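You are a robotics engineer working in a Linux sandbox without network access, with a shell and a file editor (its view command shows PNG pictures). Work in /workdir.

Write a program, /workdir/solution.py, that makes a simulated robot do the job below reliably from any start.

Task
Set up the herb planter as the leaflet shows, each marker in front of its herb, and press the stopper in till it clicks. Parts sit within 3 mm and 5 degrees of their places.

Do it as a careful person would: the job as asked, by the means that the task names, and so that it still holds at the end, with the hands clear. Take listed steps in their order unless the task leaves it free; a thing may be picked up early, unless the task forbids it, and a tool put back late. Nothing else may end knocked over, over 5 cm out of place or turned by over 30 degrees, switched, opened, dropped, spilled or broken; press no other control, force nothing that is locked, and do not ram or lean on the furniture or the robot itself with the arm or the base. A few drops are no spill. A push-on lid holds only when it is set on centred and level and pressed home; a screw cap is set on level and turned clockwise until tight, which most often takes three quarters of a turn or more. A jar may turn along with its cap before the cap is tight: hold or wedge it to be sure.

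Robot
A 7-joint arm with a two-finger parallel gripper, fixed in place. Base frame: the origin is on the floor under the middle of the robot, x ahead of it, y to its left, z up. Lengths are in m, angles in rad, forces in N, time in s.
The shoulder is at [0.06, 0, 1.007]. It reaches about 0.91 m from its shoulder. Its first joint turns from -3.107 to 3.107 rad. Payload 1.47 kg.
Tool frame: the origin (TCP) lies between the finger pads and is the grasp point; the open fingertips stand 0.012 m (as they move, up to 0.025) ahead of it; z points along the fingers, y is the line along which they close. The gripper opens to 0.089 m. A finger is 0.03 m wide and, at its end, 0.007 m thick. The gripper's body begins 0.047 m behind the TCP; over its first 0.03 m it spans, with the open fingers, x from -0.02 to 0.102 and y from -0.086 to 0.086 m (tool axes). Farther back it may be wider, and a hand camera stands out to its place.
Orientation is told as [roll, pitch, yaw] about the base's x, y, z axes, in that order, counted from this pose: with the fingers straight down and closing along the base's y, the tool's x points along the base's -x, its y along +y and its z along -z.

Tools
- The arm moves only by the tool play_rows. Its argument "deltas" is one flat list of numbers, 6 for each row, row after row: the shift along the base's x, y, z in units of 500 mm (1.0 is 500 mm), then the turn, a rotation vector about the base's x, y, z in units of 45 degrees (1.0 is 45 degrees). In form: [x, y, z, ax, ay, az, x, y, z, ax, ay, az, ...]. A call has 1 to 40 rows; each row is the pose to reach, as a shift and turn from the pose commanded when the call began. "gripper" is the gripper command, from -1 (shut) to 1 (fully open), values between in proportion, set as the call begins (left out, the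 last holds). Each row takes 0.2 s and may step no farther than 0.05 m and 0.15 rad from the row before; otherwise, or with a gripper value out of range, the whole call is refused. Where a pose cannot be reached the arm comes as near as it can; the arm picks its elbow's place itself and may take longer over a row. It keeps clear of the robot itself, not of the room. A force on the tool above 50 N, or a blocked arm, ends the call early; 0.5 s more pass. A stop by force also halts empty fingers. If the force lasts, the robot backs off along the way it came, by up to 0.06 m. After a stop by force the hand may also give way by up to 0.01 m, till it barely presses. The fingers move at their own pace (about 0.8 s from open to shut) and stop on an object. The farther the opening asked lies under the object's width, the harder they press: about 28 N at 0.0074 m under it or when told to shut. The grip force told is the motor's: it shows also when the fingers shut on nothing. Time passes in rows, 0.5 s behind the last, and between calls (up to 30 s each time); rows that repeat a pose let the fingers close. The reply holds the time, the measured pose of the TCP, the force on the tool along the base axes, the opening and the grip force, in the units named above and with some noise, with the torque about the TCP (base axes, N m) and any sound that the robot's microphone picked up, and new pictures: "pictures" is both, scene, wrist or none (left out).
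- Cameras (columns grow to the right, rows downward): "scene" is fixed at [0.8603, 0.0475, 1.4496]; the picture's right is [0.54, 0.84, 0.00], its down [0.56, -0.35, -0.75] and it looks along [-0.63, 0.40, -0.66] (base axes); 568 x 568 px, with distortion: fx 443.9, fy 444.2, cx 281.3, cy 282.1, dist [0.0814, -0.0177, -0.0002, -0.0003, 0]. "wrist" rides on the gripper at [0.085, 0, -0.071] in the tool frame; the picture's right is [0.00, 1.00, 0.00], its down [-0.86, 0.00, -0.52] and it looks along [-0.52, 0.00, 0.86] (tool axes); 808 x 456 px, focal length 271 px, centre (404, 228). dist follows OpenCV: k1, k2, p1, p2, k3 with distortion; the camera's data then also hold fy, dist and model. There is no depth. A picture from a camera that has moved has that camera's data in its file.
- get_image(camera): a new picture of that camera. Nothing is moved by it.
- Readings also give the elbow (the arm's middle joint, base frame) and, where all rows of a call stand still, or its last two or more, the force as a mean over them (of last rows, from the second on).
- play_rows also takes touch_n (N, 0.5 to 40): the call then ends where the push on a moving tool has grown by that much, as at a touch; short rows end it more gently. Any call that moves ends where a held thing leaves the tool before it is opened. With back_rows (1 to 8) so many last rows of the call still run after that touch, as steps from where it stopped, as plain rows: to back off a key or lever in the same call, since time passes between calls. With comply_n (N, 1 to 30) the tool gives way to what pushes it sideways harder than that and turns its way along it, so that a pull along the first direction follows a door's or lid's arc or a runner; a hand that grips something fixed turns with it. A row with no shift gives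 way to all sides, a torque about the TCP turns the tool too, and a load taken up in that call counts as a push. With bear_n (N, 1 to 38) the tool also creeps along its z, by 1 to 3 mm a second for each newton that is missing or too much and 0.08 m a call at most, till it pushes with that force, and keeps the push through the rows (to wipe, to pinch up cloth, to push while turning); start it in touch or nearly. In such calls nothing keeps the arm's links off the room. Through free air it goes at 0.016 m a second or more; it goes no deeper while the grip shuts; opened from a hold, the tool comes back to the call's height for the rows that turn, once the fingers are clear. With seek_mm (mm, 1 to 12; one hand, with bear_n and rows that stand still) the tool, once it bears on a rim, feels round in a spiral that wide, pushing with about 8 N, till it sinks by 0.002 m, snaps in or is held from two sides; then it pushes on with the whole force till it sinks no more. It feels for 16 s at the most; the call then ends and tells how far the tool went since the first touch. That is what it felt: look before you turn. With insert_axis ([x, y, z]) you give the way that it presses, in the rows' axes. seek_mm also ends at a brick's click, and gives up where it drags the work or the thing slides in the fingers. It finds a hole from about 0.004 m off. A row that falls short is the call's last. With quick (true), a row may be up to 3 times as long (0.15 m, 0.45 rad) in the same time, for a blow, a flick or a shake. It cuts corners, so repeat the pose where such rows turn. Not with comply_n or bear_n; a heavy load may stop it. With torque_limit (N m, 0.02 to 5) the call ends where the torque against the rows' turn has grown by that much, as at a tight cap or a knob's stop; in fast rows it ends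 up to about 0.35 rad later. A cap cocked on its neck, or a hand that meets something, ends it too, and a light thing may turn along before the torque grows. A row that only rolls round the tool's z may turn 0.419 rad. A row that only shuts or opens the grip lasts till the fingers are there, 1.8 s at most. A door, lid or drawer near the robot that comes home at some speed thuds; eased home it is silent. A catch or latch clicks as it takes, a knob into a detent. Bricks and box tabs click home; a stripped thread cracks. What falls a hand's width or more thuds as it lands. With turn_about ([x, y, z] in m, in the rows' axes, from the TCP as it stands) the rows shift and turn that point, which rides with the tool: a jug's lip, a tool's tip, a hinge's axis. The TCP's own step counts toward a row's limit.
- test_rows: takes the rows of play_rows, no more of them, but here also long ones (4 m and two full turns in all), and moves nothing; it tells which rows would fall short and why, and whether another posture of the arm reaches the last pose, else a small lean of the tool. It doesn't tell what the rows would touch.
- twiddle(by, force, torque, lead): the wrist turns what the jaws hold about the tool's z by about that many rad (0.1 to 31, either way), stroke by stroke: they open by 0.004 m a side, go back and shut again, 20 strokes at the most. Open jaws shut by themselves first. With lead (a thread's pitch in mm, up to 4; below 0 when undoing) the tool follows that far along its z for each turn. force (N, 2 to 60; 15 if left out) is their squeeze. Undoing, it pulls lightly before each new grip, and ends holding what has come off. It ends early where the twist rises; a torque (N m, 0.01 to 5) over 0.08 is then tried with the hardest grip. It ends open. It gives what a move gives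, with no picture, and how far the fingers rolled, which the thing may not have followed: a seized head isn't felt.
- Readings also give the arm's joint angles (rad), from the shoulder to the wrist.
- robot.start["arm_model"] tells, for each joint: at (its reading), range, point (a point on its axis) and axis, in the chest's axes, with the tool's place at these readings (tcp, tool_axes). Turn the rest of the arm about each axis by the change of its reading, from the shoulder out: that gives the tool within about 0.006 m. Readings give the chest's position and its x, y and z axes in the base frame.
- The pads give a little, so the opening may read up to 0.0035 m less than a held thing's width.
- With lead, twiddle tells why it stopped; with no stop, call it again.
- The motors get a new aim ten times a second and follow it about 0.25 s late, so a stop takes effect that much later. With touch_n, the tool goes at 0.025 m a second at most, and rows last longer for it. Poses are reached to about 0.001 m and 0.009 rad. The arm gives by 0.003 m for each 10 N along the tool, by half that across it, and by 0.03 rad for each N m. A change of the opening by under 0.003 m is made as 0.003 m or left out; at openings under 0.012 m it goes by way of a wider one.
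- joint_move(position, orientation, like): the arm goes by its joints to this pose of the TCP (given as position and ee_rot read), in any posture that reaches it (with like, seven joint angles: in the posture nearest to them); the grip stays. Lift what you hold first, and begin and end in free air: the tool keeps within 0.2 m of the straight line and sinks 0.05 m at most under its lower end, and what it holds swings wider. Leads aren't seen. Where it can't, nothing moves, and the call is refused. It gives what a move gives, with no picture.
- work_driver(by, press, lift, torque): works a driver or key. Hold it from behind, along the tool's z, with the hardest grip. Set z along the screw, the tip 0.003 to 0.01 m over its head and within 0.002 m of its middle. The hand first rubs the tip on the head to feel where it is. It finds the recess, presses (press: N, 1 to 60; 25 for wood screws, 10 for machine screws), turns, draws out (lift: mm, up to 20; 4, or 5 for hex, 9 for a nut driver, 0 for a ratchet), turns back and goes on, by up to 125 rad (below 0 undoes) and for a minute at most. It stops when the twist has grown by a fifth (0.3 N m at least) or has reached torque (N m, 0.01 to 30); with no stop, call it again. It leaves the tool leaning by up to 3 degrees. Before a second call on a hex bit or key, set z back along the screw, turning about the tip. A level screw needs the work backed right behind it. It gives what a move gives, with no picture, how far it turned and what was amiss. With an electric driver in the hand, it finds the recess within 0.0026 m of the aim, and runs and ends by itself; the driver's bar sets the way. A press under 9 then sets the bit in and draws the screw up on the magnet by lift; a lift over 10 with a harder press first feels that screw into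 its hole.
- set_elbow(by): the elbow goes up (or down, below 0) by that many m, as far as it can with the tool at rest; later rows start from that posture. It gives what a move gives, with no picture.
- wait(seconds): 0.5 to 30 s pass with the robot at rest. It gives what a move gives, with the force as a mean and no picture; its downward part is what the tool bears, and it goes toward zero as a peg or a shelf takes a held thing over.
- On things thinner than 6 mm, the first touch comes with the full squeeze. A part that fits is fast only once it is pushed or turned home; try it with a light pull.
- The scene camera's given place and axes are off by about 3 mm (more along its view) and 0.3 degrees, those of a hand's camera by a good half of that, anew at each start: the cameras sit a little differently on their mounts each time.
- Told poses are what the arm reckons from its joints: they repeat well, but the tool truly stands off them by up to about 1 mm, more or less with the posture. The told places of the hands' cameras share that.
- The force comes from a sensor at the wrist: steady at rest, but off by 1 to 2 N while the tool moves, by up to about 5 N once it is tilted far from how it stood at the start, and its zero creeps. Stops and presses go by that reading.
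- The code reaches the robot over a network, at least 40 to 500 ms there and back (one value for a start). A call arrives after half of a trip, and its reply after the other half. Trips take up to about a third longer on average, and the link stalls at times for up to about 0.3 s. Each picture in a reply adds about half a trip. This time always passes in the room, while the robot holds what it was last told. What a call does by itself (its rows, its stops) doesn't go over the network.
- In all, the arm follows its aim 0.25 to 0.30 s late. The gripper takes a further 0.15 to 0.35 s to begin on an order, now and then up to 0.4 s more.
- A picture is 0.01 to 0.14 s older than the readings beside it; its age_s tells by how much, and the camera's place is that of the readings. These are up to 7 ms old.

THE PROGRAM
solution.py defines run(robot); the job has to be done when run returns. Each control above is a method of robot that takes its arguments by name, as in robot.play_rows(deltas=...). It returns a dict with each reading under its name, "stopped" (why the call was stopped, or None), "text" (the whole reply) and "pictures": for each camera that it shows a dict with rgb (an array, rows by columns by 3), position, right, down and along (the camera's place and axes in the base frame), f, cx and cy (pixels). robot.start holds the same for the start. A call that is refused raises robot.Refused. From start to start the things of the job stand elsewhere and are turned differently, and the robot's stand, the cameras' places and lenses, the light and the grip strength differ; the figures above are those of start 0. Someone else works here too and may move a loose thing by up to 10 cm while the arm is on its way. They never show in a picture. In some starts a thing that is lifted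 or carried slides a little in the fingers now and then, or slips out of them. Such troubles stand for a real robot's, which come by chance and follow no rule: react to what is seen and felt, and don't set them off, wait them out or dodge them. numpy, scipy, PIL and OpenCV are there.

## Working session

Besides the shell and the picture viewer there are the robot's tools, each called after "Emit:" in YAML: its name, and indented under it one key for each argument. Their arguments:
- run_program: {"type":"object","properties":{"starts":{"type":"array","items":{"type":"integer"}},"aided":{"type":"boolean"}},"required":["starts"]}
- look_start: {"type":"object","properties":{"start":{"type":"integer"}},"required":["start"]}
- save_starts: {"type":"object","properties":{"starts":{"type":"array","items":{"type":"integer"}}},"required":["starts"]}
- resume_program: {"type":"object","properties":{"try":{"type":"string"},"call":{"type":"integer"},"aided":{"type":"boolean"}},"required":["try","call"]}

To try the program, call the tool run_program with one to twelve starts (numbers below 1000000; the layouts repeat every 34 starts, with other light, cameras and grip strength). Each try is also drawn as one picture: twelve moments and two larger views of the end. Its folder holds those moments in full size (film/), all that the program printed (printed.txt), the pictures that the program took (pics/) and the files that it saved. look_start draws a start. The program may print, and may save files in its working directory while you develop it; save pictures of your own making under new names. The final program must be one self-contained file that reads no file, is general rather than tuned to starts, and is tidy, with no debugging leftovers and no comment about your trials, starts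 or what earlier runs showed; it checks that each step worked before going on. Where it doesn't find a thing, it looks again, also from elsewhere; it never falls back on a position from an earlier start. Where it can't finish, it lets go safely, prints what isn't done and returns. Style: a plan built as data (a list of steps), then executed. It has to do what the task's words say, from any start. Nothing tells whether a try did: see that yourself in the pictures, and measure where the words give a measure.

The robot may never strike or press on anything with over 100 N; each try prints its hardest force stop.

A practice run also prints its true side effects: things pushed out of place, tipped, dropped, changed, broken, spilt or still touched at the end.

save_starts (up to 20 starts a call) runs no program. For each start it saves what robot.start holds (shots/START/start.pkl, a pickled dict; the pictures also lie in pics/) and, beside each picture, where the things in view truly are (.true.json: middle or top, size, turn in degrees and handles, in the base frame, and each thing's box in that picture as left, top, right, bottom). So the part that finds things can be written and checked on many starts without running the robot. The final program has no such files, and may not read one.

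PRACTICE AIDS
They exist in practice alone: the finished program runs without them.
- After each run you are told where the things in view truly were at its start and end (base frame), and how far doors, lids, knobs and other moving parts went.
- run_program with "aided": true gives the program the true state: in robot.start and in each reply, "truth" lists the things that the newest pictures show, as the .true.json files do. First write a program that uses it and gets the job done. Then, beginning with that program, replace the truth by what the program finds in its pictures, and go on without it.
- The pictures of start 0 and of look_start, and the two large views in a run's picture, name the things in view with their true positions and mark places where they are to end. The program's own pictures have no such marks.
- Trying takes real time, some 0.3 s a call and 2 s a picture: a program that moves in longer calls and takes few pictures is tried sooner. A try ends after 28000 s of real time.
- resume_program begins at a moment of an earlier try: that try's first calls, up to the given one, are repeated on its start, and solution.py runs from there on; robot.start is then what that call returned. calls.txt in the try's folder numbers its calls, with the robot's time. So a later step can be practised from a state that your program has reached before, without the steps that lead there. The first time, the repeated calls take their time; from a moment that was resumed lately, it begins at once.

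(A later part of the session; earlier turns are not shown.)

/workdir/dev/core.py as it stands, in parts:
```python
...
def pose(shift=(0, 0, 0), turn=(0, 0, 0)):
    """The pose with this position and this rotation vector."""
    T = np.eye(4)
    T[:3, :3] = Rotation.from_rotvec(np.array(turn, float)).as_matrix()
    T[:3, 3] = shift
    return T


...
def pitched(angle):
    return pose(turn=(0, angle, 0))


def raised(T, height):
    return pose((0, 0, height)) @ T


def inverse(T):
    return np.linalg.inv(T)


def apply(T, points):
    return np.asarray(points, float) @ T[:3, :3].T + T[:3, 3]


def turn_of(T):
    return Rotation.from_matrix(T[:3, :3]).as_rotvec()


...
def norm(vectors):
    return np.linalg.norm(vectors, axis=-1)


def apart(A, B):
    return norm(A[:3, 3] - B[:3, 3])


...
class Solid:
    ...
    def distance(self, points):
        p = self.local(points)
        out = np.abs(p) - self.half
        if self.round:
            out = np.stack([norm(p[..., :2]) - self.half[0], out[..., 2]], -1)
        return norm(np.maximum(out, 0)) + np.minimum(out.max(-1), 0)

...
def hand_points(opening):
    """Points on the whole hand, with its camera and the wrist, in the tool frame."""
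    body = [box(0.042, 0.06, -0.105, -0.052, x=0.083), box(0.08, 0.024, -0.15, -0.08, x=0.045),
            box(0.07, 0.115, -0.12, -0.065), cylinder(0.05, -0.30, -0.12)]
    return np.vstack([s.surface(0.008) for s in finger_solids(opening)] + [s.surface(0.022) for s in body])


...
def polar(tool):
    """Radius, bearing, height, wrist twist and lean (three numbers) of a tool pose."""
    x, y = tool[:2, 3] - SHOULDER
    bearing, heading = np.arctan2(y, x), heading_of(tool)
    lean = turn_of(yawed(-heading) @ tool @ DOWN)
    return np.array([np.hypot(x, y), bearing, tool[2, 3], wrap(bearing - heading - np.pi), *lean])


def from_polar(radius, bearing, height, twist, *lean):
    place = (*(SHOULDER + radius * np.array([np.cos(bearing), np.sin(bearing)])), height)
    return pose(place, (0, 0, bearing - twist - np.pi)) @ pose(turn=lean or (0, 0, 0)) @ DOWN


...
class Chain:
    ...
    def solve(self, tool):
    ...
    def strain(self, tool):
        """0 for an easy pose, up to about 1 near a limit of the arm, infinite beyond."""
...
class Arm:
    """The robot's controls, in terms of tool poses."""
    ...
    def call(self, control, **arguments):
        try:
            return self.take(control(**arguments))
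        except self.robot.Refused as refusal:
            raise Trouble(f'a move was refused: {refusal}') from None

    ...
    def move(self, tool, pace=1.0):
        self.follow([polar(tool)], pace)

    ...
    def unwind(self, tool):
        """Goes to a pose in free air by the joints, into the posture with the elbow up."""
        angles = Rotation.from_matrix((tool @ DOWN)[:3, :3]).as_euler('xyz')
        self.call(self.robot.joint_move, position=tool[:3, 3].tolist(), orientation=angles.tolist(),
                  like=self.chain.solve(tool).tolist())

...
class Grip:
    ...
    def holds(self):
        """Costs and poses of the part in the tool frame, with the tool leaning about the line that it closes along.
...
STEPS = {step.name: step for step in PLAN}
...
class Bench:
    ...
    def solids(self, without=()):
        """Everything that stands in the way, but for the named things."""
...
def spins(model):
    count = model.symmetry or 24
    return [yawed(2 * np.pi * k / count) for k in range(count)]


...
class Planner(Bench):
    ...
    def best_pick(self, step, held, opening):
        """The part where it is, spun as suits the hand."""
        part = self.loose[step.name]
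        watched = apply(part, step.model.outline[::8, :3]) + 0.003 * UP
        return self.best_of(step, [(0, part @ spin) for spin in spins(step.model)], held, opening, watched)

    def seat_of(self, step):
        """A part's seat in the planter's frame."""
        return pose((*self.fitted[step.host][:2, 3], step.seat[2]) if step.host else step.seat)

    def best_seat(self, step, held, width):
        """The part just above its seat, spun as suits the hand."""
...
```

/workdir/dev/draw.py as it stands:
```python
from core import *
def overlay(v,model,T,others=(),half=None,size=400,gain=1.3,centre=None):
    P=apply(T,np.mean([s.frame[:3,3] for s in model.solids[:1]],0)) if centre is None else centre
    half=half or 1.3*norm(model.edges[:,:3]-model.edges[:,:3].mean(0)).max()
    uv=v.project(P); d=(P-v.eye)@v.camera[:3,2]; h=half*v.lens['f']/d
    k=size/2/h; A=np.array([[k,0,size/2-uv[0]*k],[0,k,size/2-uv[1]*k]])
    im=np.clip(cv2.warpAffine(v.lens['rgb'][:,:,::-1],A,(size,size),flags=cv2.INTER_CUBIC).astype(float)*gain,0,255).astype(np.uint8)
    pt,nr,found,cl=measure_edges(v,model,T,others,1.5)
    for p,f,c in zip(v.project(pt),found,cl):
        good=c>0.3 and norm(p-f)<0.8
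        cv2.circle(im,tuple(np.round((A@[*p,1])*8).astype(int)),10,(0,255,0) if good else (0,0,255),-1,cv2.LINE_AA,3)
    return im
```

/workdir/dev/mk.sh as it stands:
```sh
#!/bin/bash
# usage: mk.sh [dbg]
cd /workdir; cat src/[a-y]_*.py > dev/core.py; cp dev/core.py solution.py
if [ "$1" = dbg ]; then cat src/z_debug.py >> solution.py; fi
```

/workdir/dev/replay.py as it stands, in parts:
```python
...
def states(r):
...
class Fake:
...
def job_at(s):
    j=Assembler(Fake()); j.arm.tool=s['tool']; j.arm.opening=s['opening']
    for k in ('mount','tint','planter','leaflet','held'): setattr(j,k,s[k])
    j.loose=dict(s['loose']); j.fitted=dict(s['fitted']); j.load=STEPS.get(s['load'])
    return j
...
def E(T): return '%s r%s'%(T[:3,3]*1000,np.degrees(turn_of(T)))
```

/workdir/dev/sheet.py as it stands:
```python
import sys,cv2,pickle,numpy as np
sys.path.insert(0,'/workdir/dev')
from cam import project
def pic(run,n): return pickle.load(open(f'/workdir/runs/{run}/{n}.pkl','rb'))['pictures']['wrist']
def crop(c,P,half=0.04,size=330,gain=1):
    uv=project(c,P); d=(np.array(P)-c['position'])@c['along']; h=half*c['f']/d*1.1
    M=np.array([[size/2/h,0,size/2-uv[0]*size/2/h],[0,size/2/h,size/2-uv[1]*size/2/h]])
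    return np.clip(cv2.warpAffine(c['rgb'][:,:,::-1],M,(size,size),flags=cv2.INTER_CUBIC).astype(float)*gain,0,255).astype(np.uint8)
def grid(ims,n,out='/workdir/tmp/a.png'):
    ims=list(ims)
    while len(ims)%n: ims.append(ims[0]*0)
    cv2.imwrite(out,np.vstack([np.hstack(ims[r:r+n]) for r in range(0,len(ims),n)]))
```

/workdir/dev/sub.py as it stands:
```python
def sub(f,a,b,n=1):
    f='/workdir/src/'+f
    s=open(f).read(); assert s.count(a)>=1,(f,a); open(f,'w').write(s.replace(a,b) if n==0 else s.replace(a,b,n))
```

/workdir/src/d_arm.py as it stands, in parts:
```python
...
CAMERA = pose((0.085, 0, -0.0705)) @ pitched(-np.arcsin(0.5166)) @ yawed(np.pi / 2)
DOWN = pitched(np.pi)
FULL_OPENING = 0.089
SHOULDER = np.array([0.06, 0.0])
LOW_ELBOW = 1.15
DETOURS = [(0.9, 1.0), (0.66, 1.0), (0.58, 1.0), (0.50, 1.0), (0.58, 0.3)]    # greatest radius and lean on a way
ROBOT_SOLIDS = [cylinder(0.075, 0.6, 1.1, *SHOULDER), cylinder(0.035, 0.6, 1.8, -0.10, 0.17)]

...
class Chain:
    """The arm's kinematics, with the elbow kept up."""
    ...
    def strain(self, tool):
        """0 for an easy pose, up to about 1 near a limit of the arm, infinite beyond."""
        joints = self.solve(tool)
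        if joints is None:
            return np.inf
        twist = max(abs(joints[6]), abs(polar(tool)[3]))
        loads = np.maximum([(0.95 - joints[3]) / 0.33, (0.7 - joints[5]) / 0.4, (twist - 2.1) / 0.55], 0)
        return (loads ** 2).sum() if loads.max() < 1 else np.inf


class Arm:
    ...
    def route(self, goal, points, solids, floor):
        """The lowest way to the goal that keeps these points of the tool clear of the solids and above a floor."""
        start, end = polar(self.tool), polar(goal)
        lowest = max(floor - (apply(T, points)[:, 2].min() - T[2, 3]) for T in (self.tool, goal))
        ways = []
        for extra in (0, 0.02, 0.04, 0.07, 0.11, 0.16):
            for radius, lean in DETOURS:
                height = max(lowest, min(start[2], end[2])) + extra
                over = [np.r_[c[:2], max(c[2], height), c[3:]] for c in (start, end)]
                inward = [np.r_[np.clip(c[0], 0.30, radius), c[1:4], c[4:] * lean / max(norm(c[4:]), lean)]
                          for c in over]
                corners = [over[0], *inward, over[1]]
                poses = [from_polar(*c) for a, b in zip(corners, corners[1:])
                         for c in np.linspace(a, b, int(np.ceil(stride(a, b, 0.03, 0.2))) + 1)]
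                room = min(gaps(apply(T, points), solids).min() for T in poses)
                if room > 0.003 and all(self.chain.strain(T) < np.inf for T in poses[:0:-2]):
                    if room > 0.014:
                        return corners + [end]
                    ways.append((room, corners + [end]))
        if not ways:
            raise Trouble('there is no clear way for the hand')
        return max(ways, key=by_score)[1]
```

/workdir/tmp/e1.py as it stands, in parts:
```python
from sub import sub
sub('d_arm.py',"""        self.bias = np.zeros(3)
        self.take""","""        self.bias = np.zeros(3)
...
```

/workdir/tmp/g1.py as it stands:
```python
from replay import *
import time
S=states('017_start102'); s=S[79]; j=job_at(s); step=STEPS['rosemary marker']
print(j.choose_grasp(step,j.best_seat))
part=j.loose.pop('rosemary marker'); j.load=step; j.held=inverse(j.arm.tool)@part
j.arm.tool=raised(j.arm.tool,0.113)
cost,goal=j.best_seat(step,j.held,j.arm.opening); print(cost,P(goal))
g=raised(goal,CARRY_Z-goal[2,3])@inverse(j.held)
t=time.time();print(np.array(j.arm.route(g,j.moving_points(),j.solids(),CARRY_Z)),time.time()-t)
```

```bash
cd /workdir && cat > tmp/g2.py <<'E'
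from replay import *
S=states('017_start102'); s=S[76]; j=job_at(s); step=STEPS['rosemary marker']
for g in step.grips:
    for cost,held in g.holds():
        a=j.best_pick(step,held,g.width+0.02); 
        if a[1] is None: continue
        b=j.best_seat(step,held,g.width)
        T=a[1]@inverse(held)
        print(g.width,'%.1f %.1f %.1f'%(cost,a[0],b[0]),E(inverse(held)),polar(T)[[0,3,5]],j.arm.chain.solve(T), None if b[1] is None else polar(b[1]@inverse(held))[[0,3,5]])
E
dev/py tmp/g2.py
```

```text
0.04 1.8 2.6 inf [-0.   -8.14 45.99] r[-102.8   102.8    39.46] [ 0.79 -2.51 -0.73] [ 0.83  1.05  0.    1.15 -0.96  0.55 -1.7 ] None
0.04 3.1 3.6 inf [ -0.   -15.32  45.99] r[-102.8   102.8    39.46] [ 0.78 -2.5  -0.73] [ 0.84  1.03  0.    1.18 -0.98  0.55 -1.67] None
0.04 3.7 4.9 inf [ -0.   -15.32  39.99] r[-102.8   102.8    39.46] [ 0.78 -2.5  -0.73] [ 0.84  1.04  0.    1.18 -0.99  0.54 -1.66] None
0.04 1.6 2.1 inf [-0.   -7.15 46.37] r[-106.65  106.65   34.65] [ 0.79 -2.51 -0.63] [ 0.83  1.08  0.    1.08 -0.73  0.6  -1.91] None
0.04 1.3 1.5 inf [-0.   -6.08 46.43] r[-110.4   110.4    29.58] [ 0.79 -2.51 -0.52] [ 0.83  1.12  0.    0.97 -0.52  0.7  -2.11] None
0.04 1.0 2.4 inf [-0.   -4.95 46.18] r[-114.04  114.04   24.24] [ 0.79 -2.51 -0.42] [ 0.82  1.21  0.    0.78 -0.35  0.86 -2.26] None
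0.04 1.0 1.9 inf [ 0.    4.95 46.18] r[ 114.04 -114.04   24.24] [0.79 0.63 0.42] [ 0.82  1.21  0.    0.78 -0.35  0.86  0.88] None
0.04 1.3 1.0 inf [ 0.    6.08 46.43] r[ 110.4  -110.4    29.58] [0.79 0.63 0.52] [ 0.83  1.12  0.    0.97 -0.52  0.7   1.04] None
0.04 1.6 1.0 inf [ 0.    7.15 46.37] r[ 106.65 -106.65   34.65] [0.79 0.63 0.63] [ 0.83  1.08  0.    1.08 -0.73  0.6   1.23] None
0.04 1.8 1.2 inf [ 0.    8.14 45.99] r[ 102.8  -102.8    39.46] [0.79 0.63 0.73] [ 0.83  1.05  0.    1.15 -0.96  0.55  1.45] None
0.04 3.1 0.6 inf [ 0.   15.32 45.99] r[ 102.8  -102.8    39.46] [0.78 0.64 0.73] [ 0.84  1.03  0.    1.18 -0.98  0.55  1.48] None
0.04 3.7 1.0 inf [ 0.   15.32 39.99] r[ 102.8  -102.8    39.46] [0.78 0.64 0.73] [ 0.84  1.04  0.    1.18 -0.99  0.54  1.48] None
0.04 4.3 0.6 inf [ 0.   21.32 39.99] r[ 102.8  -102.8    39.46] [0.77 0.64 0.73] [ 0.84  1.03  0.    1.21 -1.01  0.54  1.51] None
0.04 4.7 0.6 inf [ 0.   25.32 39.99] r[ 102.8  -102.8    39.46] [0.77 0.65 0.73] [ 0.84  1.01  0.    1.23 -1.02  0.54  1.52] None
0.04 2.1 1.2 inf [ 0.    9.04 45.32] r[ 98.86 -98.86  44.01] [0.78 0.63 0.84] [ 0.84  1.04  0.    1.19 -1.21  0.54  1.68] None
0.04 3.3 0.6 inf [ 0.   15.99 45.32] r[ 98.86 -98.86  44.01] [0.78 0.64 0.84] [ 0.85  1.02  0.    1.22 -1.23  0.54  1.7 ] None
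0.04 3.9 1.0 inf [ 0.   15.99 39.32] r[ 98.86 -98.86  44.01] [0.78 0.64 0.84] [ 0.84  1.04  0.    1.21 -1.24  0.54  1.71] None
0.04 4.5 0.6 inf [ 0.   21.99 39.32] r[ 98.86 -98.86  44.01] [0.77 0.64 0.84] [ 0.85  1.02  0.    1.24 -1.25  0.54  1.74] None
0.04 4.9 0.6 inf [ 0.   25.99 39.32] r[ 98.86 -98.86  44.01] [0.77 0.65 0.84] [ 0.85  1.01  0.    1.26 -1.26  0.54  1.75] None
0.007 5.5 5.4 6.2 [-22.51   0.    39.78] r[  0. 132.   0.] [ 0.78  2.17 -0.84] [0.57 1.19 0.   0.91 1.02 0.91 1.4 ] [ 0.49 -1.9  -0.84]
0.007 2.8 0.2 inf [ 8.61  0.   46.51] r[  -0. -138.   -0.] [ 0.79 -0.95  0.73] [ 0.6   1.23  0.    0.8   0.84  0.92 -1.56] None
0.007 4.1 0.1 5.0 [15.78  0.   46.51] r[  -0. -138.   -0.] [ 0.78 -0.96  0.73] [ 0.6   1.21  0.    0.84  0.85  0.92 -1.58] [0.5  1.23 0.73]
0.007 4.7 0.2 7.5 [15.78  0.   40.51] r[  -0. -138.   -0.] [ 0.78 -0.96  0.73] [ 0.6   1.22  0.    0.83  0.85  0.91 -1.59] [0.5  1.23 0.73]
0.007 5.3 0.7 6.5 [21.78  0.   40.51] r[  -0. -138.   -0.] [ 0.78 -0.97  0.73] [ 0.59  1.2   0.    0.86  0.86  0.91 -1.6 ] [0.49 1.24 0.73]
0.007 3.1 0.1 5.9 [ 9.56  0.   45.78] r[  -0. -132.   -0.] [ 0.79 -0.95  0.84] [ 0.59  1.22  0.    0.86  1.    0.92 -1.7 ] [0.5  1.22 0.84]
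0.007 4.3 0.1 4.3 [16.51  0.   45.78] r[  -0. -132.   -0.] [ 0.78 -0.96  0.84] [ 0.58  1.2   0.    0.89  1.01  0.91 -1.72] [0.5  1.23 0.84]
0.007 4.9 0.5 6.8 [16.51  0.   39.78] r[  -0. -132.   -0.] [ 0.78 -0.96  0.84] [ 0.58  1.21  0.    0.88  1.01  0.91 -1.72] [0.5  1.23 0.84]
0.007 5.5 0.9 6.3 [22.51  0.   39.78] r[  -0. -132.   -0.] [ 0.78 -0.97  0.84] [ 0.57  1.19  0.    0.91  1.02  0.91 -1.74] [0.49 1.24 0.84]
```

```bash
cd /workdir && cat > tmp/g2.py <<'E'
from replay import *
S=states('017_start102'); s=S[76]; j=job_at(s); step=STEPS['rosemary marker']
g=step.grips[0]
for cost,held in g.holds():
    if cost>1.7: continue
    for sp in spins(step.model):
        T=raised(j.planter@j.seat_of(step),0.002)@sp@inverse(held)
        pts=apply(T,hand_points(0.049)); sol=j.solids([step.name]); d=[x.distance(pts).min() for x in sol]; k=int(np.argmin(d))
        print('%.1f'%cost,polar(T)[[0,3,5]],j.arm.chain.solve(T),'%.1f'%j.arm.chain.strain(T),'room %.1f'%(d[k]*1000),sol[k].half*1000, hand_points(0.049)[sol[k].distance(pts).argmin()]*1000)
E
dev/py tmp/g2.py
```

```text
1.6 [ 0.49  2.77 -0.63] [1.34 0.12 0.   2.41 1.54 0.18 1.34] inf room 6.6 [135.   57.5   3. ] [ 15.5  -24.5   23.05]
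1.6 [ 0.51 -0.36 -0.63] [ 1.37  0.78  0.    1.27 -0.17  1.7  -0.25] 0.0 room -7.7 [19. 19. 19.] [ 15.5   70.5  -37.95]
1.3 [ 0.5   2.77 -0.52] [1.33 0.11 0.   2.44 1.06 0.18 1.81] inf room 6.7 [135.   57.5   3. ] [ 15.5  -24.5   23.05]
1.3 [ 0.51 -0.36 -0.52] [ 1.36  0.67  0.    1.43 -0.15  1.54 -0.25] 0.0 room -4.2 [19. 19. 19.] [ 15.5   70.5  -37.95]
1.0 [ 0.5   2.77 -0.42] [1.29 0.12 0.   2.43 0.62 0.25 2.21] inf room 6.8 [135.   57.5   3. ] [15.5  32.   23.05]
1.0 [ 0.51 -0.36 -0.42] [ 1.34  0.57  0.    1.58 -0.13  1.39 -0.26] 0.0 room -0.3 [19. 19. 19.] [ 15.5   70.5  -37.95]
0.8 [ 0.5   2.77 -0.31] [1.27 0.13 0.   2.37 0.33 0.36 2.47] inf room 6.9 [135.   57.5   3. ] [ 15.5  -24.5   23.05]
0.8 [ 0.51 -0.37 -0.31] [ 1.33  0.48  0.    1.72 -0.1   1.24 -0.27] 0.0 room 4.1 [19. 19. 19.] [ 15.5   70.5  -37.95]
0.5 [ 0.5   2.77 -0.21] [1.26 0.17 0.   2.29 0.16 0.5  2.62] inf room 7.0 [135.   57.5   3. ] [ 15.5  -24.5   23.05]
0.5 [ 0.5  -0.37 -0.21] [ 1.31  0.4   0.    1.85 -0.08  1.09 -0.29] 0.0 room 7.0 [135.   57.5   3. ] [15.5  24.5  23.05]
0.3 [ 0.5   2.77 -0.1 ] [1.27 0.21 0.   2.19 0.06 0.64 2.71] inf room 7.1 [135.   57.5   3. ] [ 15.5  -24.5   23.05]
0.3 [ 0.5  -0.37 -0.11] [ 1.3   0.33  0.    1.97 -0.05  0.94 -0.33] 0.0 room 7.1 [135.   57.5   3. ] [15.5  32.   23.05]
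0.0 [0.5  2.77 0.  ] [ 1.28  0.27  0.    2.09 -0.    0.79  2.77] inf room 7.1 [135.   57.5   3. ] [-15.5  -24.5   23.05]
0.0 [ 0.5  -0.37 -0.  ] [ 1.28  0.27  0.    2.09 -0.    0.79 -0.37] 0.0 room 7.1 [135.   57.5   3. ] [15.5  24.5  23.05]
0.3 [0.5  2.77 0.11] [ 1.3   0.33  0.    1.97 -0.04  0.94  2.82] inf room 7.1 [135.   57.5   3. ] [-15.5  -32.    23.05]
0.3 [ 0.5  -0.37  0.1 ] [ 1.27  0.21  0.    2.19  0.06  0.64 -0.43] 0.0 room 7.1 [135.   57.5   3. ] [-15.5   32.    23.05]
0.5 [0.5  2.77 0.21] [ 1.31  0.4   0.    1.85 -0.08  1.09  2.85] inf room 7.0 [135.   57.5   3. ] [-15.5  -24.5   23.05]
0.5 [ 0.5  -0.37  0.21] [ 1.26  0.17  0.    2.29  0.16  0.5  -0.52] 0.3 room 7.0 [135.   57.5   3. ] [-15.5   24.5   23.05]
0.8 [0.51 2.78 0.31] [ 1.33  0.48  0.    1.72 -0.1   1.24  2.87] inf room 4.1 [19. 19. 19.] [-15.5  -70.5  -37.95]
0.8 [ 0.5  -0.37  0.31] [ 1.27  0.13  0.    2.37  0.33  0.36 -0.67] 0.7 room 6.9 [135.   57.5   3. ] [-15.5   24.5   23.05]
1.0 [0.51 2.78 0.42] [ 1.34  0.57  0.    1.58 -0.13  1.39  2.88] inf room -0.3 [19. 19. 19.] [-15.5  -70.5  -37.95]
1.0 [ 0.5  -0.37  0.42] [ 1.29  0.12  0.    2.43  0.62  0.25 -0.93] inf room 6.8 [135.   57.5   3. ] [-15.5  -32.    23.05]
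1.3 [0.51 2.78 0.52] [ 1.36  0.67  0.    1.43 -0.15  1.54  2.89] inf room -4.2 [19. 19. 19.] [-15.5  -70.5  -37.95]
1.3 [ 0.5  -0.37  0.52] [ 1.33  0.11  0.    2.44  1.07  0.18 -1.34] inf room 6.7 [135.   57.5   3. ] [-15.5   24.5   23.05]
1.6 [0.51 2.78 0.63] [ 1.37  0.78  0.    1.27 -0.17  1.7   2.89] inf room -7.7 [19. 19. 19.] [-15.5  -70.5  -37.95]
1.6 [ 0.49 -0.37  0.63] [ 1.34  0.12  0.    2.41  1.54  0.18 -1.8 ] inf room 6.6 [135.   57.5   3. ] [-15.5   24.5   23.05]
```

```bash
cd /workdir && cp dev/core.py solution.py && cat >> solution.py <<'E'

def run(robot):
    np.set_printoptions(precision=2, suppress=True, linewidth=200)
    arm = Arm(robot)
    last = {}
    old = arm.take
    def take(r):
        last.update(r); return old(r)
    arm.take = take
    def go(*c):
        t = last.get('time', 0); T = from_polar(*c)
        try: arm.move(T)
        except Trouble as e: print('   TROUBLE', e)
        print(np.array(c)[[0,3,5]], 'dt %.1f' % (last['time'] - t), 'err %.1f %.1f' % (apart(T, arm.tool) * 1000, np.degrees(norm(turn_of(T @ inverse(arm.tool))))), np.array(last['joint angles']), 'ez %.2f' % arm.elbow, 'model j6 %.2f' % (arm.chain.solve(T) if arm.chain.solve(T) is not None else [9]*7)[5])
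    arm.unwind(from_polar(0.5, 0.3, 0.95, 0))
    for tw in (-0.37, 0.0, 0.1):
        arm.unwind(from_polar(0.5, 0.3, 0.95, tw))
        for lean in (0.3, 0.52, 0.7, 0.84):
            go(0.5, 0.3, 0.95, tw, 0, lean, 0)
        go(0.5, 0.3, 0.95, tw, 0, 0, 0)
    arm.unwind(from_polar(0.5, 0.3, 0.95, 0))
    go(0.78, 0.3, 0.93, -0.9, 0, 0.84, 0)
    go(0.5, 0.8, 0.93, 1.23, 0, 0.84, 0)
    go(0.5, 0.8, 0.93, 1.23, 0, 0, 0)
    go(0.78, 0.3, 0.93, 0.63, 0, 0.52, 0)
    go(0.5, 0.8, 0.93, -0.37, 0, 0.52, 0)
    go(0.5, 0.8, 0.90, -0.37, 0, 0.52, 0)
    go(0.5, 0.8, 0.93, -0.37, 0, 0, 0)
    t = last['time']; arm.call(robot.set_elbow, by=0.3); print(last['time'] - t, np.array(last['joint angles']), arm.elbow, last['text'])
E
```

```text
(no output)
```

Emit:
run_program:
  starts: [100]
  aided: true

```text
start 100: the program ran to its end; ended at 63 s after 29 calls; force stops 0; side effects: none; picture: runs/018_start100/film.png
truly, at the start (base frame, m): green herb planter middle [0.511, -0.022, 0.772], turned -88.0 degrees; water level float middle [0.332, -0.208, 0.784], turned -88.0 degrees; planter deck middle [0.37, -0.01, 0.757], turned -88.0 degrees; planting cup middle [0.4, 0.259, 0.766], turned 65.0 degrees; rosemary seedling middle [0.526, 0.183, 0.791], turned -51.0 degrees; rosemary marker middle [0.531, -0.26, 0.762], turned 9.0 degrees; planting cup middle [0.53, 0.294, 0.766], turned 8.0 degrees; purple basil seedling middle [0.392, 0.361, 0.791], turned -12.0 degrees; basil marker middle [0.401, -0.28, 0.762], turned 9.0 degrees; planting cup middle [0.644, 0.023, 0.766], turned -80.0 degrees; golden thyme seedling middle [0.614, 0.248, 0.791], turned 126.0 degrees; thyme marker middle [0.466, -0.27, 0.762], turned 9.0 degrees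; filler neck middle [0.654, -0.123, 0.752], turned 71.0 degrees; filler stopper middle [0.543, -0.196, 0.749], turned -89.0 degrees; stock carton middle [0.39, 0.56, 0.751], turned 5.0 degrees; butter portion middle [0.52, 0.555, 0.751], turned -10.0 degrees
truly, at the end (base frame, m): green herb planter middle [0.511, -0.022, 0.772], turned -88.0 degrees; water level float middle [0.332, -0.208, 0.784], turned -88.0 degrees; planter deck middle [0.37, -0.01, 0.757], turned -88.0 degrees; planting cup middle [0.4, 0.259, 0.766], turned 65.0 degrees; rosemary seedling middle [0.526, 0.183, 0.791], turned -51.0 degrees; rosemary marker middle [0.531, -0.26, 0.762], turned 9.0 degrees; planting cup middle [0.53, 0.294, 0.766], turned 8.0 degrees; purple basil seedling middle [0.392, 0.361, 0.791], turned -12.0 degrees; basil marker middle [0.401, -0.28, 0.762], turned 9.0 degrees; planting cup middle [0.644, 0.023, 0.766], turned -80.0 degrees; golden thyme seedling middle [0.614, 0.248, 0.791], turned 126.0 degrees; thyme marker middle [0.466, -0.27, 0.762], turned 9.0 degrees; filler neck middle [0.654, -0.123, 0.752], turned 71.0 degrees; filler stopper middle [0.543, -0.196, 0.749], turned -89.0 degrees; stock carton middle [0.39, 0.56, 0.751], turned 5.0 degrees; butter portion middle [0.52, 0.555, 0.751], turned -10.0 degrees
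.3 err 0.1 0.5 [ 0.47 -0.15 -0.16  2.48  0.98  0.25 -1.26] ez 1.30 model j6 0.27
[ 0.5  -0.37  0.84] dt 1.3 err 0.8 0.5 [ 0.57 -0.15 -0.23  2.47  1.54  0.22 -1.78] ez 1.30 model j6 0.26
[ 0.5  -0.37  0.  ] dt 2.9 err 1.0 0.4 [ 0.33  0.12 -0.03  1.95  0.01  1.07 -0.38] ez 1.29 model j6 1.07
[0.5 0.  0.3] dt 1.7 err 0.4 0.2 [ 0.34 -0.07 -0.04  2.27 -0.01  0.64  0.01] ez 1.30 model j6 0.64
[0.5  0.   0.52] dt 1.5 err 0.3 0.2 [ 0.34 -0.15 -0.04  2.48 -0.01  0.29  0.01] ez 1.30 model j6 0.30
[0.5 0.  0.7] dt 1.2 err 1.1 0.3 [ 0.32 -0.16 -0.02  2.61 -0.04 -0.01  0.02] ez 1.30 model j6 -0.01
[0.5  0.   0.84] dt 1.3 err 1.4 0.5 [ 0.34 -0.13 -0.04  2.69 -0.03 -0.26  0.02] ez 1.30 model j6 -0.27
[0.5 0.  0. ] dt 2.9 err 0.8 0.3 [ 0.35  0.12 -0.05  1.95  0.01  1.07 -0.01] ez 1.29 model j6 1.07
[0.5 0.1 0.3] dt 1.6 err 0.7 0.2 [ 0.36 -0.07 -0.05  2.26 -0.06  0.65  0.15] ez 1.30 model j6 0.64
[0.5  0.1  0.52] dt 1.5 err 0.5 0.6 [ 0.34 -0.14 -0.04  2.46 -0.16  0.32  0.23] ez 1.30 model j6 0.30
[0.5 0.1 0.7] dt 1.5 err 1.0 0.3 [ 0.11 -0.15  0.12  2.58 -0.52  0.01  0.55] ez 1.30 model j6 0.03
[0.5  0.1  0.84] dt 1.3 err 0.5 0.1 [-0.85 -0.25  0.99  2.63 -0.74 -0.29  0.82] ez 1.30 model j6 -0.31
[0.5 0.1 0. ] dt 3.0 err 1.2 0.5 [ 0.43  0.12 -0.13  1.95  0.01  1.07  0.08] ez 1.29 model j6 1.07
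[ 0.78 -0.9   0.84] dt 4.9 err 0.6 0.4 [-0.09  0.96  0.44  1.04  0.53  0.84 -1.4 ] ez 1.14 model j6 0.95
[0.5  1.23 0.84] dt 7.5 err 0.7 0.4 [ 2.32  0.48 -1.33  2.17 -0.52  0.82  1.83] ez 1.26 model j6 1.11
[0.5  1.23 0.  ] dt 2.9 err 0.2 0.2 [ 1.74  0.24 -1.01  1.98  0.24  1.04  1.05] ez 1.29 model j6 1.02
[0.78 0.63 0.52] dt 4.3 err 0.9 0.2 [ 0.75  1.05 -0.8   0.94  0.41  0.92  0.57] ez 1.12 model j6 0.91
[ 0.5  -0.37  0.52] dt 4.2 err 1.1 0.3 [ 1.22 -0.1  -0.44  2.44  0.47  0.34 -0.81] ez 1.30 model j6 0.36
[ 0.5  -0.37  0.52] dt 1.3 err 0.8 0.1 [ 1.25 -0.02 -0.45  2.45  0.67  0.27 -0.97] ez 1.30 model j6 0.28
[ 0.5  -0.37  0.  ] dt 2.1 err 0.3 0.2 [ 1.21  0.15 -0.43  1.98  0.07  1.03 -0.42] ez 1.29 model j6 1.02
1.0 [ 1.21  0.15 -0.43  1.98  0.07  1.03 -0.42] 1.289 time: 62.9
position: [0.4092, 0.3585, 0.9301]
ee_rot: [-0.002, -0.003, -1.974]
force: [0.1, -0.2, 0.0]
ft_torque: [0.02, 0.02, 0.0]
gripper_width: 0.0888
grasp_force: 0.2
joint angles: [1.211, 0.152, -0.435, 1.979, 0.075, 1.028, -0.424]
elbow: [0.1131, 0.078, 1.289]
out of reach, approached as far as the arm can: row 1
chest position: [0.0, -0.0001, 1.0072]
chest axes: [[1.0, 0.0, 0.0], [0.0, 1.0, 0.0], [0.0, 0.0, 1.0]]
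```

```bash
cd /workdir && cat > tmp/e2.py <<'E'
from sub import sub
sub('d_arm.py','''        joints = self.solve(tool)
        if joints is None:
            return np.inf
        twist = max(abs(joints[6]), abs(polar(tool)[3]))
        loads = np.maximum([(0.95 - joints[3]) / 0.33, (0.7 - joints[5]) / 0.4, (twist - 2.1) / 0.55], 0)
        return (loads ** 2).sum() if loads.max() < 1 else np.inf
''','''        radius, _, _, twist = polar(tool @ pose((0, 0, -0.27)))[:4]
        joints = self.solve(tool) if radius > 0.5 else self.rest
        if joints is None:
            return np.inf
        loads = np.maximum([(0.95 - joints[3]) / 0.33, (0.26 - radius) / 0.1, (abs(polar(tool)[3]) - 2.1) / 0.55], 0)
        return (loads ** 2).sum() if loads.max() < 1 else np.inf
''')
sub('d_arm.py',"radius, _, _, twist = polar(tool @ pose((0, 0, -0.27)))[:4]","radius = polar(tool @ WRIST)[0]")
sub('d_arm.py',"DOWN = pitched(np.pi)\n","WRIST = pose((0, 0, -0.27))\nDOWN = pitched(np.pi)\n")
sub('d_arm.py',"DETOURS = [(0.9, 1.0), (0.66, 1.0), (0.58, 1.0), (0.50, 1.0), (0.58, 0.3)]    # greatest radius and lean on a way\n","")
sub('d_arm.py',"for radius, lean in DETOURS:","for radius in (0.9, 0.66, 0.58, 0.50):")
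sub('d_arm.py',"""                inward = [np.r_[np.clip(c[0], 0.30, radius), c[1:4], c[4:] * lean / max(norm(c[4:]), lean)]
                          for c in over]
""","""                inward = [np.r_[np.clip(c[0], 0.30, radius), c[1:]] for c in over]
""")
E
dev/py tmp/e2.py; dev/mk.sh dbg; cat > tmp/g3.py <<'E'
from replay import *
ch=Chain(Fake().start); print(ch.rest, ch.points, ch.tool)
rng=np.random.default_rng(0); bad=0; m=9
for k in range(3000):
    T=from_polar(rng.uniform(.3,.85),rng.uniform(-1,1),rng.uniform(.76,1.06),rng.uniform(-2.6,2.6),0,rng.uniform(-.9,.9),0)
    r=polar(T@WRIST)[0]; q=ch.solve(T)
    if r<0.56:
        if q is None: bad+=1; print('none',r,polar(T))
        elif r<0.5 and q[3]<1.0: print('low',r,q,polar(T))
print(bad)
E
dev/py tmp/g3.py | tail -40; dev/py tmp/g1.py
```

```text
[ 0.76 -0.23 -0.1   2.02 -0.02  1.34 -2.48] [[ 0.06  0.    1.01]
 [ 0.06  0.    1.01]
 [ 0.01 -0.04  1.29]
 [ 0.05 -0.01  1.3 ]
 [ 0.33  0.2   1.3 ]
 [ 0.33  0.2   1.3 ]
 [ 0.39  0.25  1.2 ]] [[-1.   -0.    0.    0.39]
 [-0.    1.    0.    0.25]
 [-0.   -0.   -1.    1.05]
 [ 0.    0.    0.    1.  ]]
none 0.471279307009812 [ 0.65  0.68  0.85  0.11 -0.    0.73 -0.  ]
1
(0.04, array([[-0.  , -0.87,  0.5 , -0.02],
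       [-1.  ,  0.  , -0.  , -0.  ],
       [-0.  , -0.5 , -0.87,  0.04],
       [ 0.  ,  0.  ,  0.  ,  1.  ]]), 0.06, array([[-0.08, -1.  ,  0.  ,  0.64],
       [ 1.  , -0.08,  0.  ,  0.54],
       [ 0.  ,  0.  ,  1.  ,  0.74],
       [ 0.  ,  0.  ,  0.  ,  1.  ]]))
4.510114892266208 [202.91 480.93 798.83] h-175.5 l0.0
[[ 0.78  0.74  0.9  -0.91  0.    0.84  0.  ]
 [ 0.58  0.74  0.9  -0.91  0.    0.84  0.  ]
 [ 0.5   1.31  0.9   1.23  0.    0.84  0.  ]
 [ 0.5   1.31  0.9   1.23  0.    0.84  0.  ]
 [ 0.5   1.31  0.9   1.23  0.    0.84  0.  ]] 0.6842315196990967
```

```bash
cd /workdir && sed -i 's/WRIST = pose((0, 0, -0.27))/WRIST = pose((0, 0, -0.25))/' src/d_arm.py && dev/mk.sh dbg
```

```text
(no output)
```

Emit:
run_program:
  starts: [102,105,106,107,108,110]
  aided: true

```text
start 102: the program ran to its end; ended at 870 s after 315 calls; force stops 0; side effects: none; picture: runs/019_start102/film.png
truly, at the start (base frame, m): green herb planter middle [0.295, 0.528, 0.772], turned 5.0 degrees; water level float middle [0.57, 0.481, 0.784], turned -30.0 degrees; planter deck middle [0.288, 0.366, 0.757], turned 6.0 degrees; planting cup middle [-0.001, 0.341, 0.766], turned -147.0 degrees; rosemary seedling middle [-0.108, 0.591, 0.791], turned -26.0 degrees; rosemary marker middle [0.637, 0.545, 0.762], turned 93.0 degrees; planting cup middle [0.065, 0.741, 0.766], turned 93.0 degrees; purple basil seedling middle [0.04, 0.479, 0.791], turned -168.0 degrees; basil marker middle [0.644, 0.413, 0.762], turned 93.0 degrees; planting cup middle [0.083, 0.61, 0.766], turned -148.0 degrees; golden thyme seedling middle [0.076, 0.326, 0.791], turned -90.0 degrees; thyme marker middle [0.64, 0.479, 0.762], turned 93.0 degrees; filler neck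 middle [0.487, 0.539, 0.752], turned -158.0 degrees; filler stopper middle [0.479, 0.452, 0.749], turned -28.0 degrees; stock carton middle [-0.21, 0.39, 0.751], turned 95.0 degrees; butter portion middle [-0.205, 0.52, 0.751], turned 80.0 degrees
truly, at the end (base frame, m): green herb planter middle [0.295, 0.528, 0.772], turned 5.0 degrees; water level float middle [0.397, 0.566, 0.789], turned 65.0 degrees; planter deck middle [0.295, 0.528, 0.815], turned 5.0 degrees; planting cup middle [0.269, 0.539, 0.797], turned 69.0 degrees; rosemary seedling middle [0.199, 0.532, 0.826], turned -36.0 degrees; rosemary marker middle [0.204, 0.481, 0.815], turned -175.0 degrees; planting cup middle [0.339, 0.544, 0.797], turned 156.0 degrees; purple basil seedling middle [0.27, 0.539, 0.826], turned 47.0 degrees; basil marker middle [0.274, 0.487, 0.815], turned -175.0 degrees; planting cup middle [0.199, 0.531, 0.797], turned 143.0 degrees; golden thyme seedling middle [0.339, 0.544, 0.826], turned 65.0 degrees; thyme marker middle [0.344, 0.493, 0.815], turned -176.0 degrees; filler neck middle [0.403, 0.514, 0.813], turned -138.0 degrees; filler stopper middle [0.403, 0.514, 0.83], turned 53.0 degrees; leaflet middle [0.411, 0.759, 0.873], turned 5.0 degrees
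[c210 p70]    truly slid rosemary marker [ 0.3 -0.6 -5.3] tilt 0 w 0.04
[c212 p71]    SLID rosemary marker [-0.   0.  -3.1] r[ 0. -0.  0.]
[c235 p77]    truly slid basil marker [ 0.1  0.4 -4.1] tilt 0 w 0.04
[c237 p78]    SLID basil marker [-0.   0.  -3.9] r[0. 0. 0.]
The herb planter is set up.

start 105: the program ran to its end; ended at 923 s after 309 calls; force stops 0; side effects: none; picture: runs/019_start105/film.png
truly, at the start (base frame, m): green herb planter middle [0.474, -0.379, 0.772], turned -83.0 degrees; water level float middle [0.428, -0.553, 0.784], turned -122.0 degrees; planter deck middle [0.298, -0.343, 0.757], turned -92.0 degrees; planting cup middle [0.576, -0.191, 0.766], turned 93.0 degrees; rosemary seedling middle [0.511, -0.06, 0.791], turned 68.0 degrees; rosemary marker middle [0.462, -0.654, 0.762], turned -1.0 degrees; planting cup middle [0.691, -0.181, 0.766], turned 128.0 degrees; purple basil seedling middle [0.414, -0.143, 0.791], turned -134.0 degrees; basil marker middle [0.33, -0.652, 0.762], turned -1.0 degrees; planting cup middle [0.639, 0.021, 0.766], turned -20.0 degrees; golden thyme seedling middle [0.403, -0.056, 0.791], turned -147.0 degrees; thyme marker middle [0.396, -0.653, 0.762], turned -1.0 degrees; filler neck middle [0.359, -0.582, 0.752], turned -140.0 degrees; filler stopper middle [0.586, -0.604, 0.749], turned -75.0 degrees; marker holder middle [0.396, -0.653, 0.749], turned -91.0 degrees
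truly, at the end (base frame, m): green herb planter middle [0.474, -0.379, 0.772], turned -83.0 degrees; planter deck middle [0.474, -0.379, 0.815], turned -83.0 degrees; planting cup middle [0.491, -0.423, 0.797], turned 115.0 degrees; rosemary seedling middle [0.473, -0.284, 0.826], turned -88.0 degrees; rosemary marker middle [0.422, -0.291, 0.815], turned 97.0 degrees; planting cup middle [0.473, -0.283, 0.797], turned -75.0 degrees; purple basil seedling middle [0.483, -0.354, 0.826], turned -51.0 degrees; basil marker middle [0.431, -0.36, 0.815], turned 98.0 degrees; planting cup middle [0.483, -0.353, 0.797], turned 32.0 degrees; golden thyme seedling middle [0.492, -0.423, 0.826], turned 39.0 degrees; thyme marker middle [0.44, -0.429, 0.815], turned 98.0 degrees; leaflet middle [0.748, -0.505, 0.873], turned -82.0 degrees
[c205 p68]    truly slid rosemary marker [-2.2 -0.6 -0.6] tilt 0 w 0.04
[c246 p80]    truly slid thyme marker [-1.3 -2.2  0.7] tilt 0 w 0.04
[c289 p94]    truly slid filler stopper [0.3 0.6 2.7] tilt 1 w 0.0315
The herb planter is set up.

start 106: the program ran to its end; ended at 927 s after 317 calls; force stops 0; side effects: none; picture: runs/019_start106/film.png
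truly, at the start (base frame, m): green herb planter middle [0.425, 0.499, 0.772], turned -37.0 degrees; water level float middle [0.471, 0.203, 0.784], turned -40.0 degrees; planter deck middle [0.33, 0.319, 0.757], turned -39.0 degrees; planting cup middle [0.202, 0.468, 0.766], turned 23.0 degrees; rosemary seedling middle [0.041, 0.583, 0.791], turned 149.0 degrees; rosemary marker middle [0.663, 0.242, 0.762], turned 46.0 degrees; planting cup middle [0.368, 0.745, 0.766], turned 14.0 degrees; purple basil seedling middle [0.074, 0.673, 0.791], turned -137.0 degrees; basil marker middle [0.571, 0.147, 0.762], turned 46.0 degrees; planting cup middle [0.208, 0.598, 0.766], turned 141.0 degrees; golden thyme seedling middle [0.145, 0.656, 0.791], turned 32.0 degrees; thyme marker middle [0.617, 0.195, 0.762], turned 46.0 degrees; filler neck middle [0.534, 0.236, 0.752], turned -98.0 degrees; filler stopper middle [0.608, 0.272, 0.749], turned -56.0 degrees; stock carton middle [-0.049, 0.742, 0.751], turned 50.0 degrees
truly, at the end (base frame, m): green herb planter middle [0.425, 0.499, 0.772], turned -37.0 degrees; water level float middle [0.527, 0.458, 0.789], turned 13.0 degrees; planter deck middle [0.425, 0.499, 0.815], turned -37.0 degrees; planting cup middle [0.357, 0.566, 0.797], turned -80.0 degrees; rosemary seedling middle [0.357, 0.566, 0.826], turned 82.0 degrees; rosemary marker middle [0.325, 0.525, 0.815], turned -37.0 degrees; planting cup middle [0.413, 0.524, 0.797], turned -54.0 degrees; purple basil seedling middle [0.412, 0.523, 0.826], turned -157.0 degrees; basil marker middle [0.382, 0.482, 0.815], turned 143.0 degrees; planting cup middle [0.469, 0.481, 0.797], turned -107.0 degrees; golden thyme seedling middle [0.469, 0.481, 0.826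], turned 147.0 degrees; thyme marker middle [0.438, 0.44, 0.815], turned -38.0 degrees; filler neck middle [0.496, 0.415, 0.813], turned -45.0 degrees; filler stopper middle [0.496, 0.415, 0.83], turned -33.0 degrees; marker holder middle [0.617, 0.194, 0.749], turned -44.0 degrees
[c66 p27]    SLID deck [-0.1 -0.  -2.6] r[-0.   0.1  0. ]
[c190 p62]    SLID thyme seedling [-0.   0.  -2.4] r[ 0. -0. -0.]
The herb planter is set up.

start 107: the program ran to its end; ended at 882 s after 312 calls; force stops 0; side effects: none; picture: runs/019_start107/film.png
truly, at the start (base frame, m): green herb planter middle [0.546, -0.028, 0.772], turned -103.0 degrees; water level float middle [0.413, -0.274, 0.784], turned -106.0 degrees; planter deck middle [0.346, -0.072, 0.757], turned -90.0 degrees; planting cup middle [0.332, 0.157, 0.766], turned -145.0 degrees; rosemary seedling middle [0.458, 0.354, 0.791], turned -69.0 degrees; rosemary marker middle [0.455, -0.341, 0.762], turned -1.0 degrees; planting cup middle [0.579, 0.194, 0.766], turned -60.0 degrees; purple basil seedling middle [0.467, 0.213, 0.791], turned -159.0 degrees; basil marker middle [0.324, -0.338, 0.762], turned -1.0 degrees; planting cup middle [0.741, 0.255, 0.766], turned -127.0 degrees; golden thyme seedling middle [0.365, 0.296, 0.791], turned -90.0 degrees; thyme marker middle [0.389, -0.339, 0.762], turned -1.0 degrees; filler neck middle [0.606, -0.251, 0.752], turned -13.0 degrees; filler stopper middle [0.486, -0.265, 0.749], turned -96.0 degrees
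truly, at the end (base frame, m): green herb planter middle [0.546, -0.029, 0.772], turned -103.0 degrees; water level float middle [0.551, -0.138, 0.789], turned -60.0 degrees; planter deck middle [0.547, -0.029, 0.815], turned -103.0 degrees; planting cup middle [0.548, -0.075, 0.797], turned 171.0 degrees; rosemary seedling middle [0.58, 0.062, 0.826], turned 70.0 degrees; rosemary marker middle [0.53, 0.073, 0.815], turned 77.0 degrees; planting cup middle [0.579, 0.062, 0.797], turned 107.0 degrees; purple basil seedling middle [0.564, -0.006, 0.826], turned 39.0 degrees; basil marker middle [0.514, 0.005, 0.815], turned 77.0 degrees; planting cup middle [0.564, -0.007, 0.797], turned 176.0 degrees; golden thyme seedling middle [0.548, -0.075, 0.826], turned -145.0 degrees; thyme marker middle [0.498, -0.064, 0.815], turned 77.0 degrees; filler neck middle [0.5, -0.127, 0.813], turned 18.0 degrees; filler stopper middle [0.5, -0.127, 0.83], turned -50.0 degrees; marker holder middle [0.389, -0.34, 0.749], turned -91.0 degrees; leaflet middle [0.853, -0.084, 0.873], turned -108.0 degrees
[c162 p54]    truly slid purple basil seedling [-2.3 -0.1 -0.4] tilt 0 w 0.0359
[c182 p60]    truly slid golden thyme seedling [-0.6  0.8 -5.8] tilt 0 w 0.0353
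[c184 p61]    SLID thyme seedling [-0.  -0.  -5.6] r[-0.  0.  0.]
[c226 p74]    truly slid basil marker [-0.9 -0.9 -2. ] tilt 0 w 0.0399
[c228 p75]    SLID basil marker [ 0.  -0.  -2.6] r[-0. -0.  0.]
[c246 p80]    truly slid thyme marker [-1.8 -0.4 -3.4] tilt 0 w 0.0399
[c248 p81]    SLID thyme marker [-0.  -0.  -2.5] r[-0. -0.  0.]
Not done: float

start 108: the program ran to its end; ended at 880 s after 327 calls; force stops 0; side effects: none; picture: runs/019_start108/film.png
truly, at the start (base frame, m): green herb planter middle [0.428, 0.483, 0.772], turned -26.0 degrees; water level float middle [0.412, 0.245, 0.784], turned -75.0 degrees; planter deck middle [0.249, 0.336, 0.757], turned -37.0 degrees; planting cup middle [0.141, 0.496, 0.766], turned 133.0 degrees; rosemary seedling middle [0.183, 0.615, 0.791], turned -89.0 degrees; rosemary marker middle [0.539, 0.175, 0.762], turned 55.0 degrees; planting cup middle [-0.002, 0.59, 0.766], turned -126.0 degrees; purple basil seedling middle [0.055, 0.527, 0.791], turned 2.0 degrees; basil marker middle [0.463, 0.067, 0.762], turned 55.0 degrees; planting cup middle [0.254, 0.806, 0.766], turned -86.0 degrees; golden thyme seedling middle [0.258, 0.666, 0.791], turned 112.0 degrees; thyme marker middle [0.501, 0.121, 0.762], turned 55.0 degrees; filler neck middle [0.643, 0.39, 0.752], turned 42.0 degrees; filler stopper middle [0.533, 0.262, 0.749], turned -72.0 degrees; stock carton middle [-0.085, 0.707, 0.751], turned 50.0 degrees
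truly, at the end (base frame, m): green herb planter middle [0.428, 0.483, 0.772], turned -26.0 degrees; water level float middle [0.537, 0.463, 0.789], turned -26.0 degrees; planter deck middle [0.428, 0.483, 0.815], turned -26.0 degrees; planting cup middle [0.475, 0.474, 0.797], turned 108.0 degrees; rosemary seedling middle [0.348, 0.534, 0.826], turned -129.0 degrees; rosemary marker middle [0.325, 0.488, 0.815], turned 154.0 degrees; planting cup middle [0.348, 0.534, 0.797], turned 127.0 degrees; purple basil seedling middle [0.411, 0.505, 0.826], turned 13.0 degrees; basil marker middle [0.389, 0.458, 0.815], turned 154.0 degrees; planting cup middle [0.411, 0.504, 0.797], turned -156.0 degrees; golden thyme seedling middle [0.475, 0.474, 0.826], turned 25.0 degrees; thyme marker middle [0.451, 0.427, 0.815], turned 155.0 degrees; filler neck middle [0.514, 0.415, 0.813], turned 32.0 degrees; filler stopper middle [0.514, 0.415, 0.83], turned 8.0 degrees; marker holder middle [0.501, 0.121, 0.749], turned -35.0 degrees; leaflet middle [0.625, 0.652, 0.873], turned -55.0 degrees
[c148 p49]    truly slid purple basil seedling [ -73.2   18.3 -117.6] tilt 0 w 0.0105
[c148 p49] TROUBLE a move was stopped: stopped in row 10: the held thing left the tool ['complete', 'place', 'travel', 'follow']
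[c195 p64]    SLID thyme seedling [ -0.    0.1 -20.8] r[0. 0. 0.]
[c219 p71]    truly slid rosemary marker [-0.4 -0.8 -3.4] tilt 0 w 0.0402
[c221 p72]    SLID rosemary marker [ 0.   0.  -3.4] r[-0. -0.  0.]
[c262 p84]    truly slid thyme marker [-1.  -1.9 -1.2] tilt 0 w 0.0402
The herb planter is set up.

start 110: the program ran to its end; ended at 807 s after 298 calls; force stops 0; side effects: none; picture: runs/019_start110/film.png
truly, at the start (base frame, m): green herb planter middle [0.366, 0.428, 0.772], turned -46.0 degrees; water level float middle [0.382, 0.168, 0.784], turned -33.0 degrees; planter deck middle [0.272, 0.302, 0.757], turned -45.0 degrees; planting cup middle [0.312, 0.8, 0.766], turned 114.0 degrees; rosemary seedling middle [0.055, 0.614, 0.791], turned 37.0 degrees; rosemary marker middle [0.66, 0.273, 0.762], turned 73.0 degrees; planting cup middle [0.113, 0.459, 0.766], turned 89.0 degrees; purple basil seedling middle [0.279, 0.641, 0.791], turned 28.0 degrees; basil marker middle [0.622, 0.147, 0.762], turned 73.0 degrees; planting cup middle [0.434, 0.541, 0.766], turned -40.0 degrees; golden thyme seedling middle [0.131, 0.603, 0.791], turned 54.0 degrees; thyme marker middle [0.641, 0.21, 0.762], turned 73.0 degrees; filler neck middle [0.578, 0.39, 0.752], turned 159.0 degrees; filler stopper middle [0.515, 0.316, 0.749], turned -49.0 degrees; stock carton middle [-0.085, 0.707, 0.751], turned 50.0 degrees
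truly, at the end (base frame, m): green herb planter middle [0.366, 0.428, 0.772], turned -46.0 degrees; water level float middle [0.461, 0.373, 0.789], turned 11.0 degrees; planter deck middle [0.366, 0.428, 0.815], turned -46.0 degrees; planting cup middle [0.309, 0.505, 0.797], turned 23.0 degrees; rosemary seedling middle [0.308, 0.505, 0.826], turned -25.0 degrees; rosemary marker middle [0.271, 0.469, 0.815], turned 134.0 degrees; planting cup middle [0.357, 0.454, 0.797], turned 73.0 degrees; purple basil seedling middle [0.357, 0.455, 0.826], turned 26.0 degrees; basil marker middle [0.32, 0.418, 0.815], turned 134.0 degrees; planting cup middle [0.406, 0.404, 0.797], turned -132.0 degrees; golden thyme seedling middle [0.406, 0.404, 0.826], turned 160.0 degrees; thyme marker middle [0.369, 0.368, 0.815], turned 135.0 degrees; filler neck middle [0.422, 0.335, 0.813], turned 160.0 degrees; filler stopper middle [0.422, 0.335, 0.83], turned -19.0 degrees; marker holder middle [0.641, 0.21, 0.749], turned -17.0 degrees; leaflet middle [0.622, 0.611, 0.873], turned -52.0 degrees
[c174 p56]    truly slid golden thyme seedling [-0.7 -0.1 -4.4] tilt 0 w 0.0353
[c176 p57]    SLID thyme seedling [-0.  -0.  -3.9] r[-0. -0. -0.]
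[c199 p64]    truly slid rosemary marker [ 0.3 -0.  -3.7] tilt 0 w 0.0399
[c200 p65]    SLID rosemary marker [ 0.   0.  -3.2] r[-0.  0. -0.]
The herb planter is set up.
```

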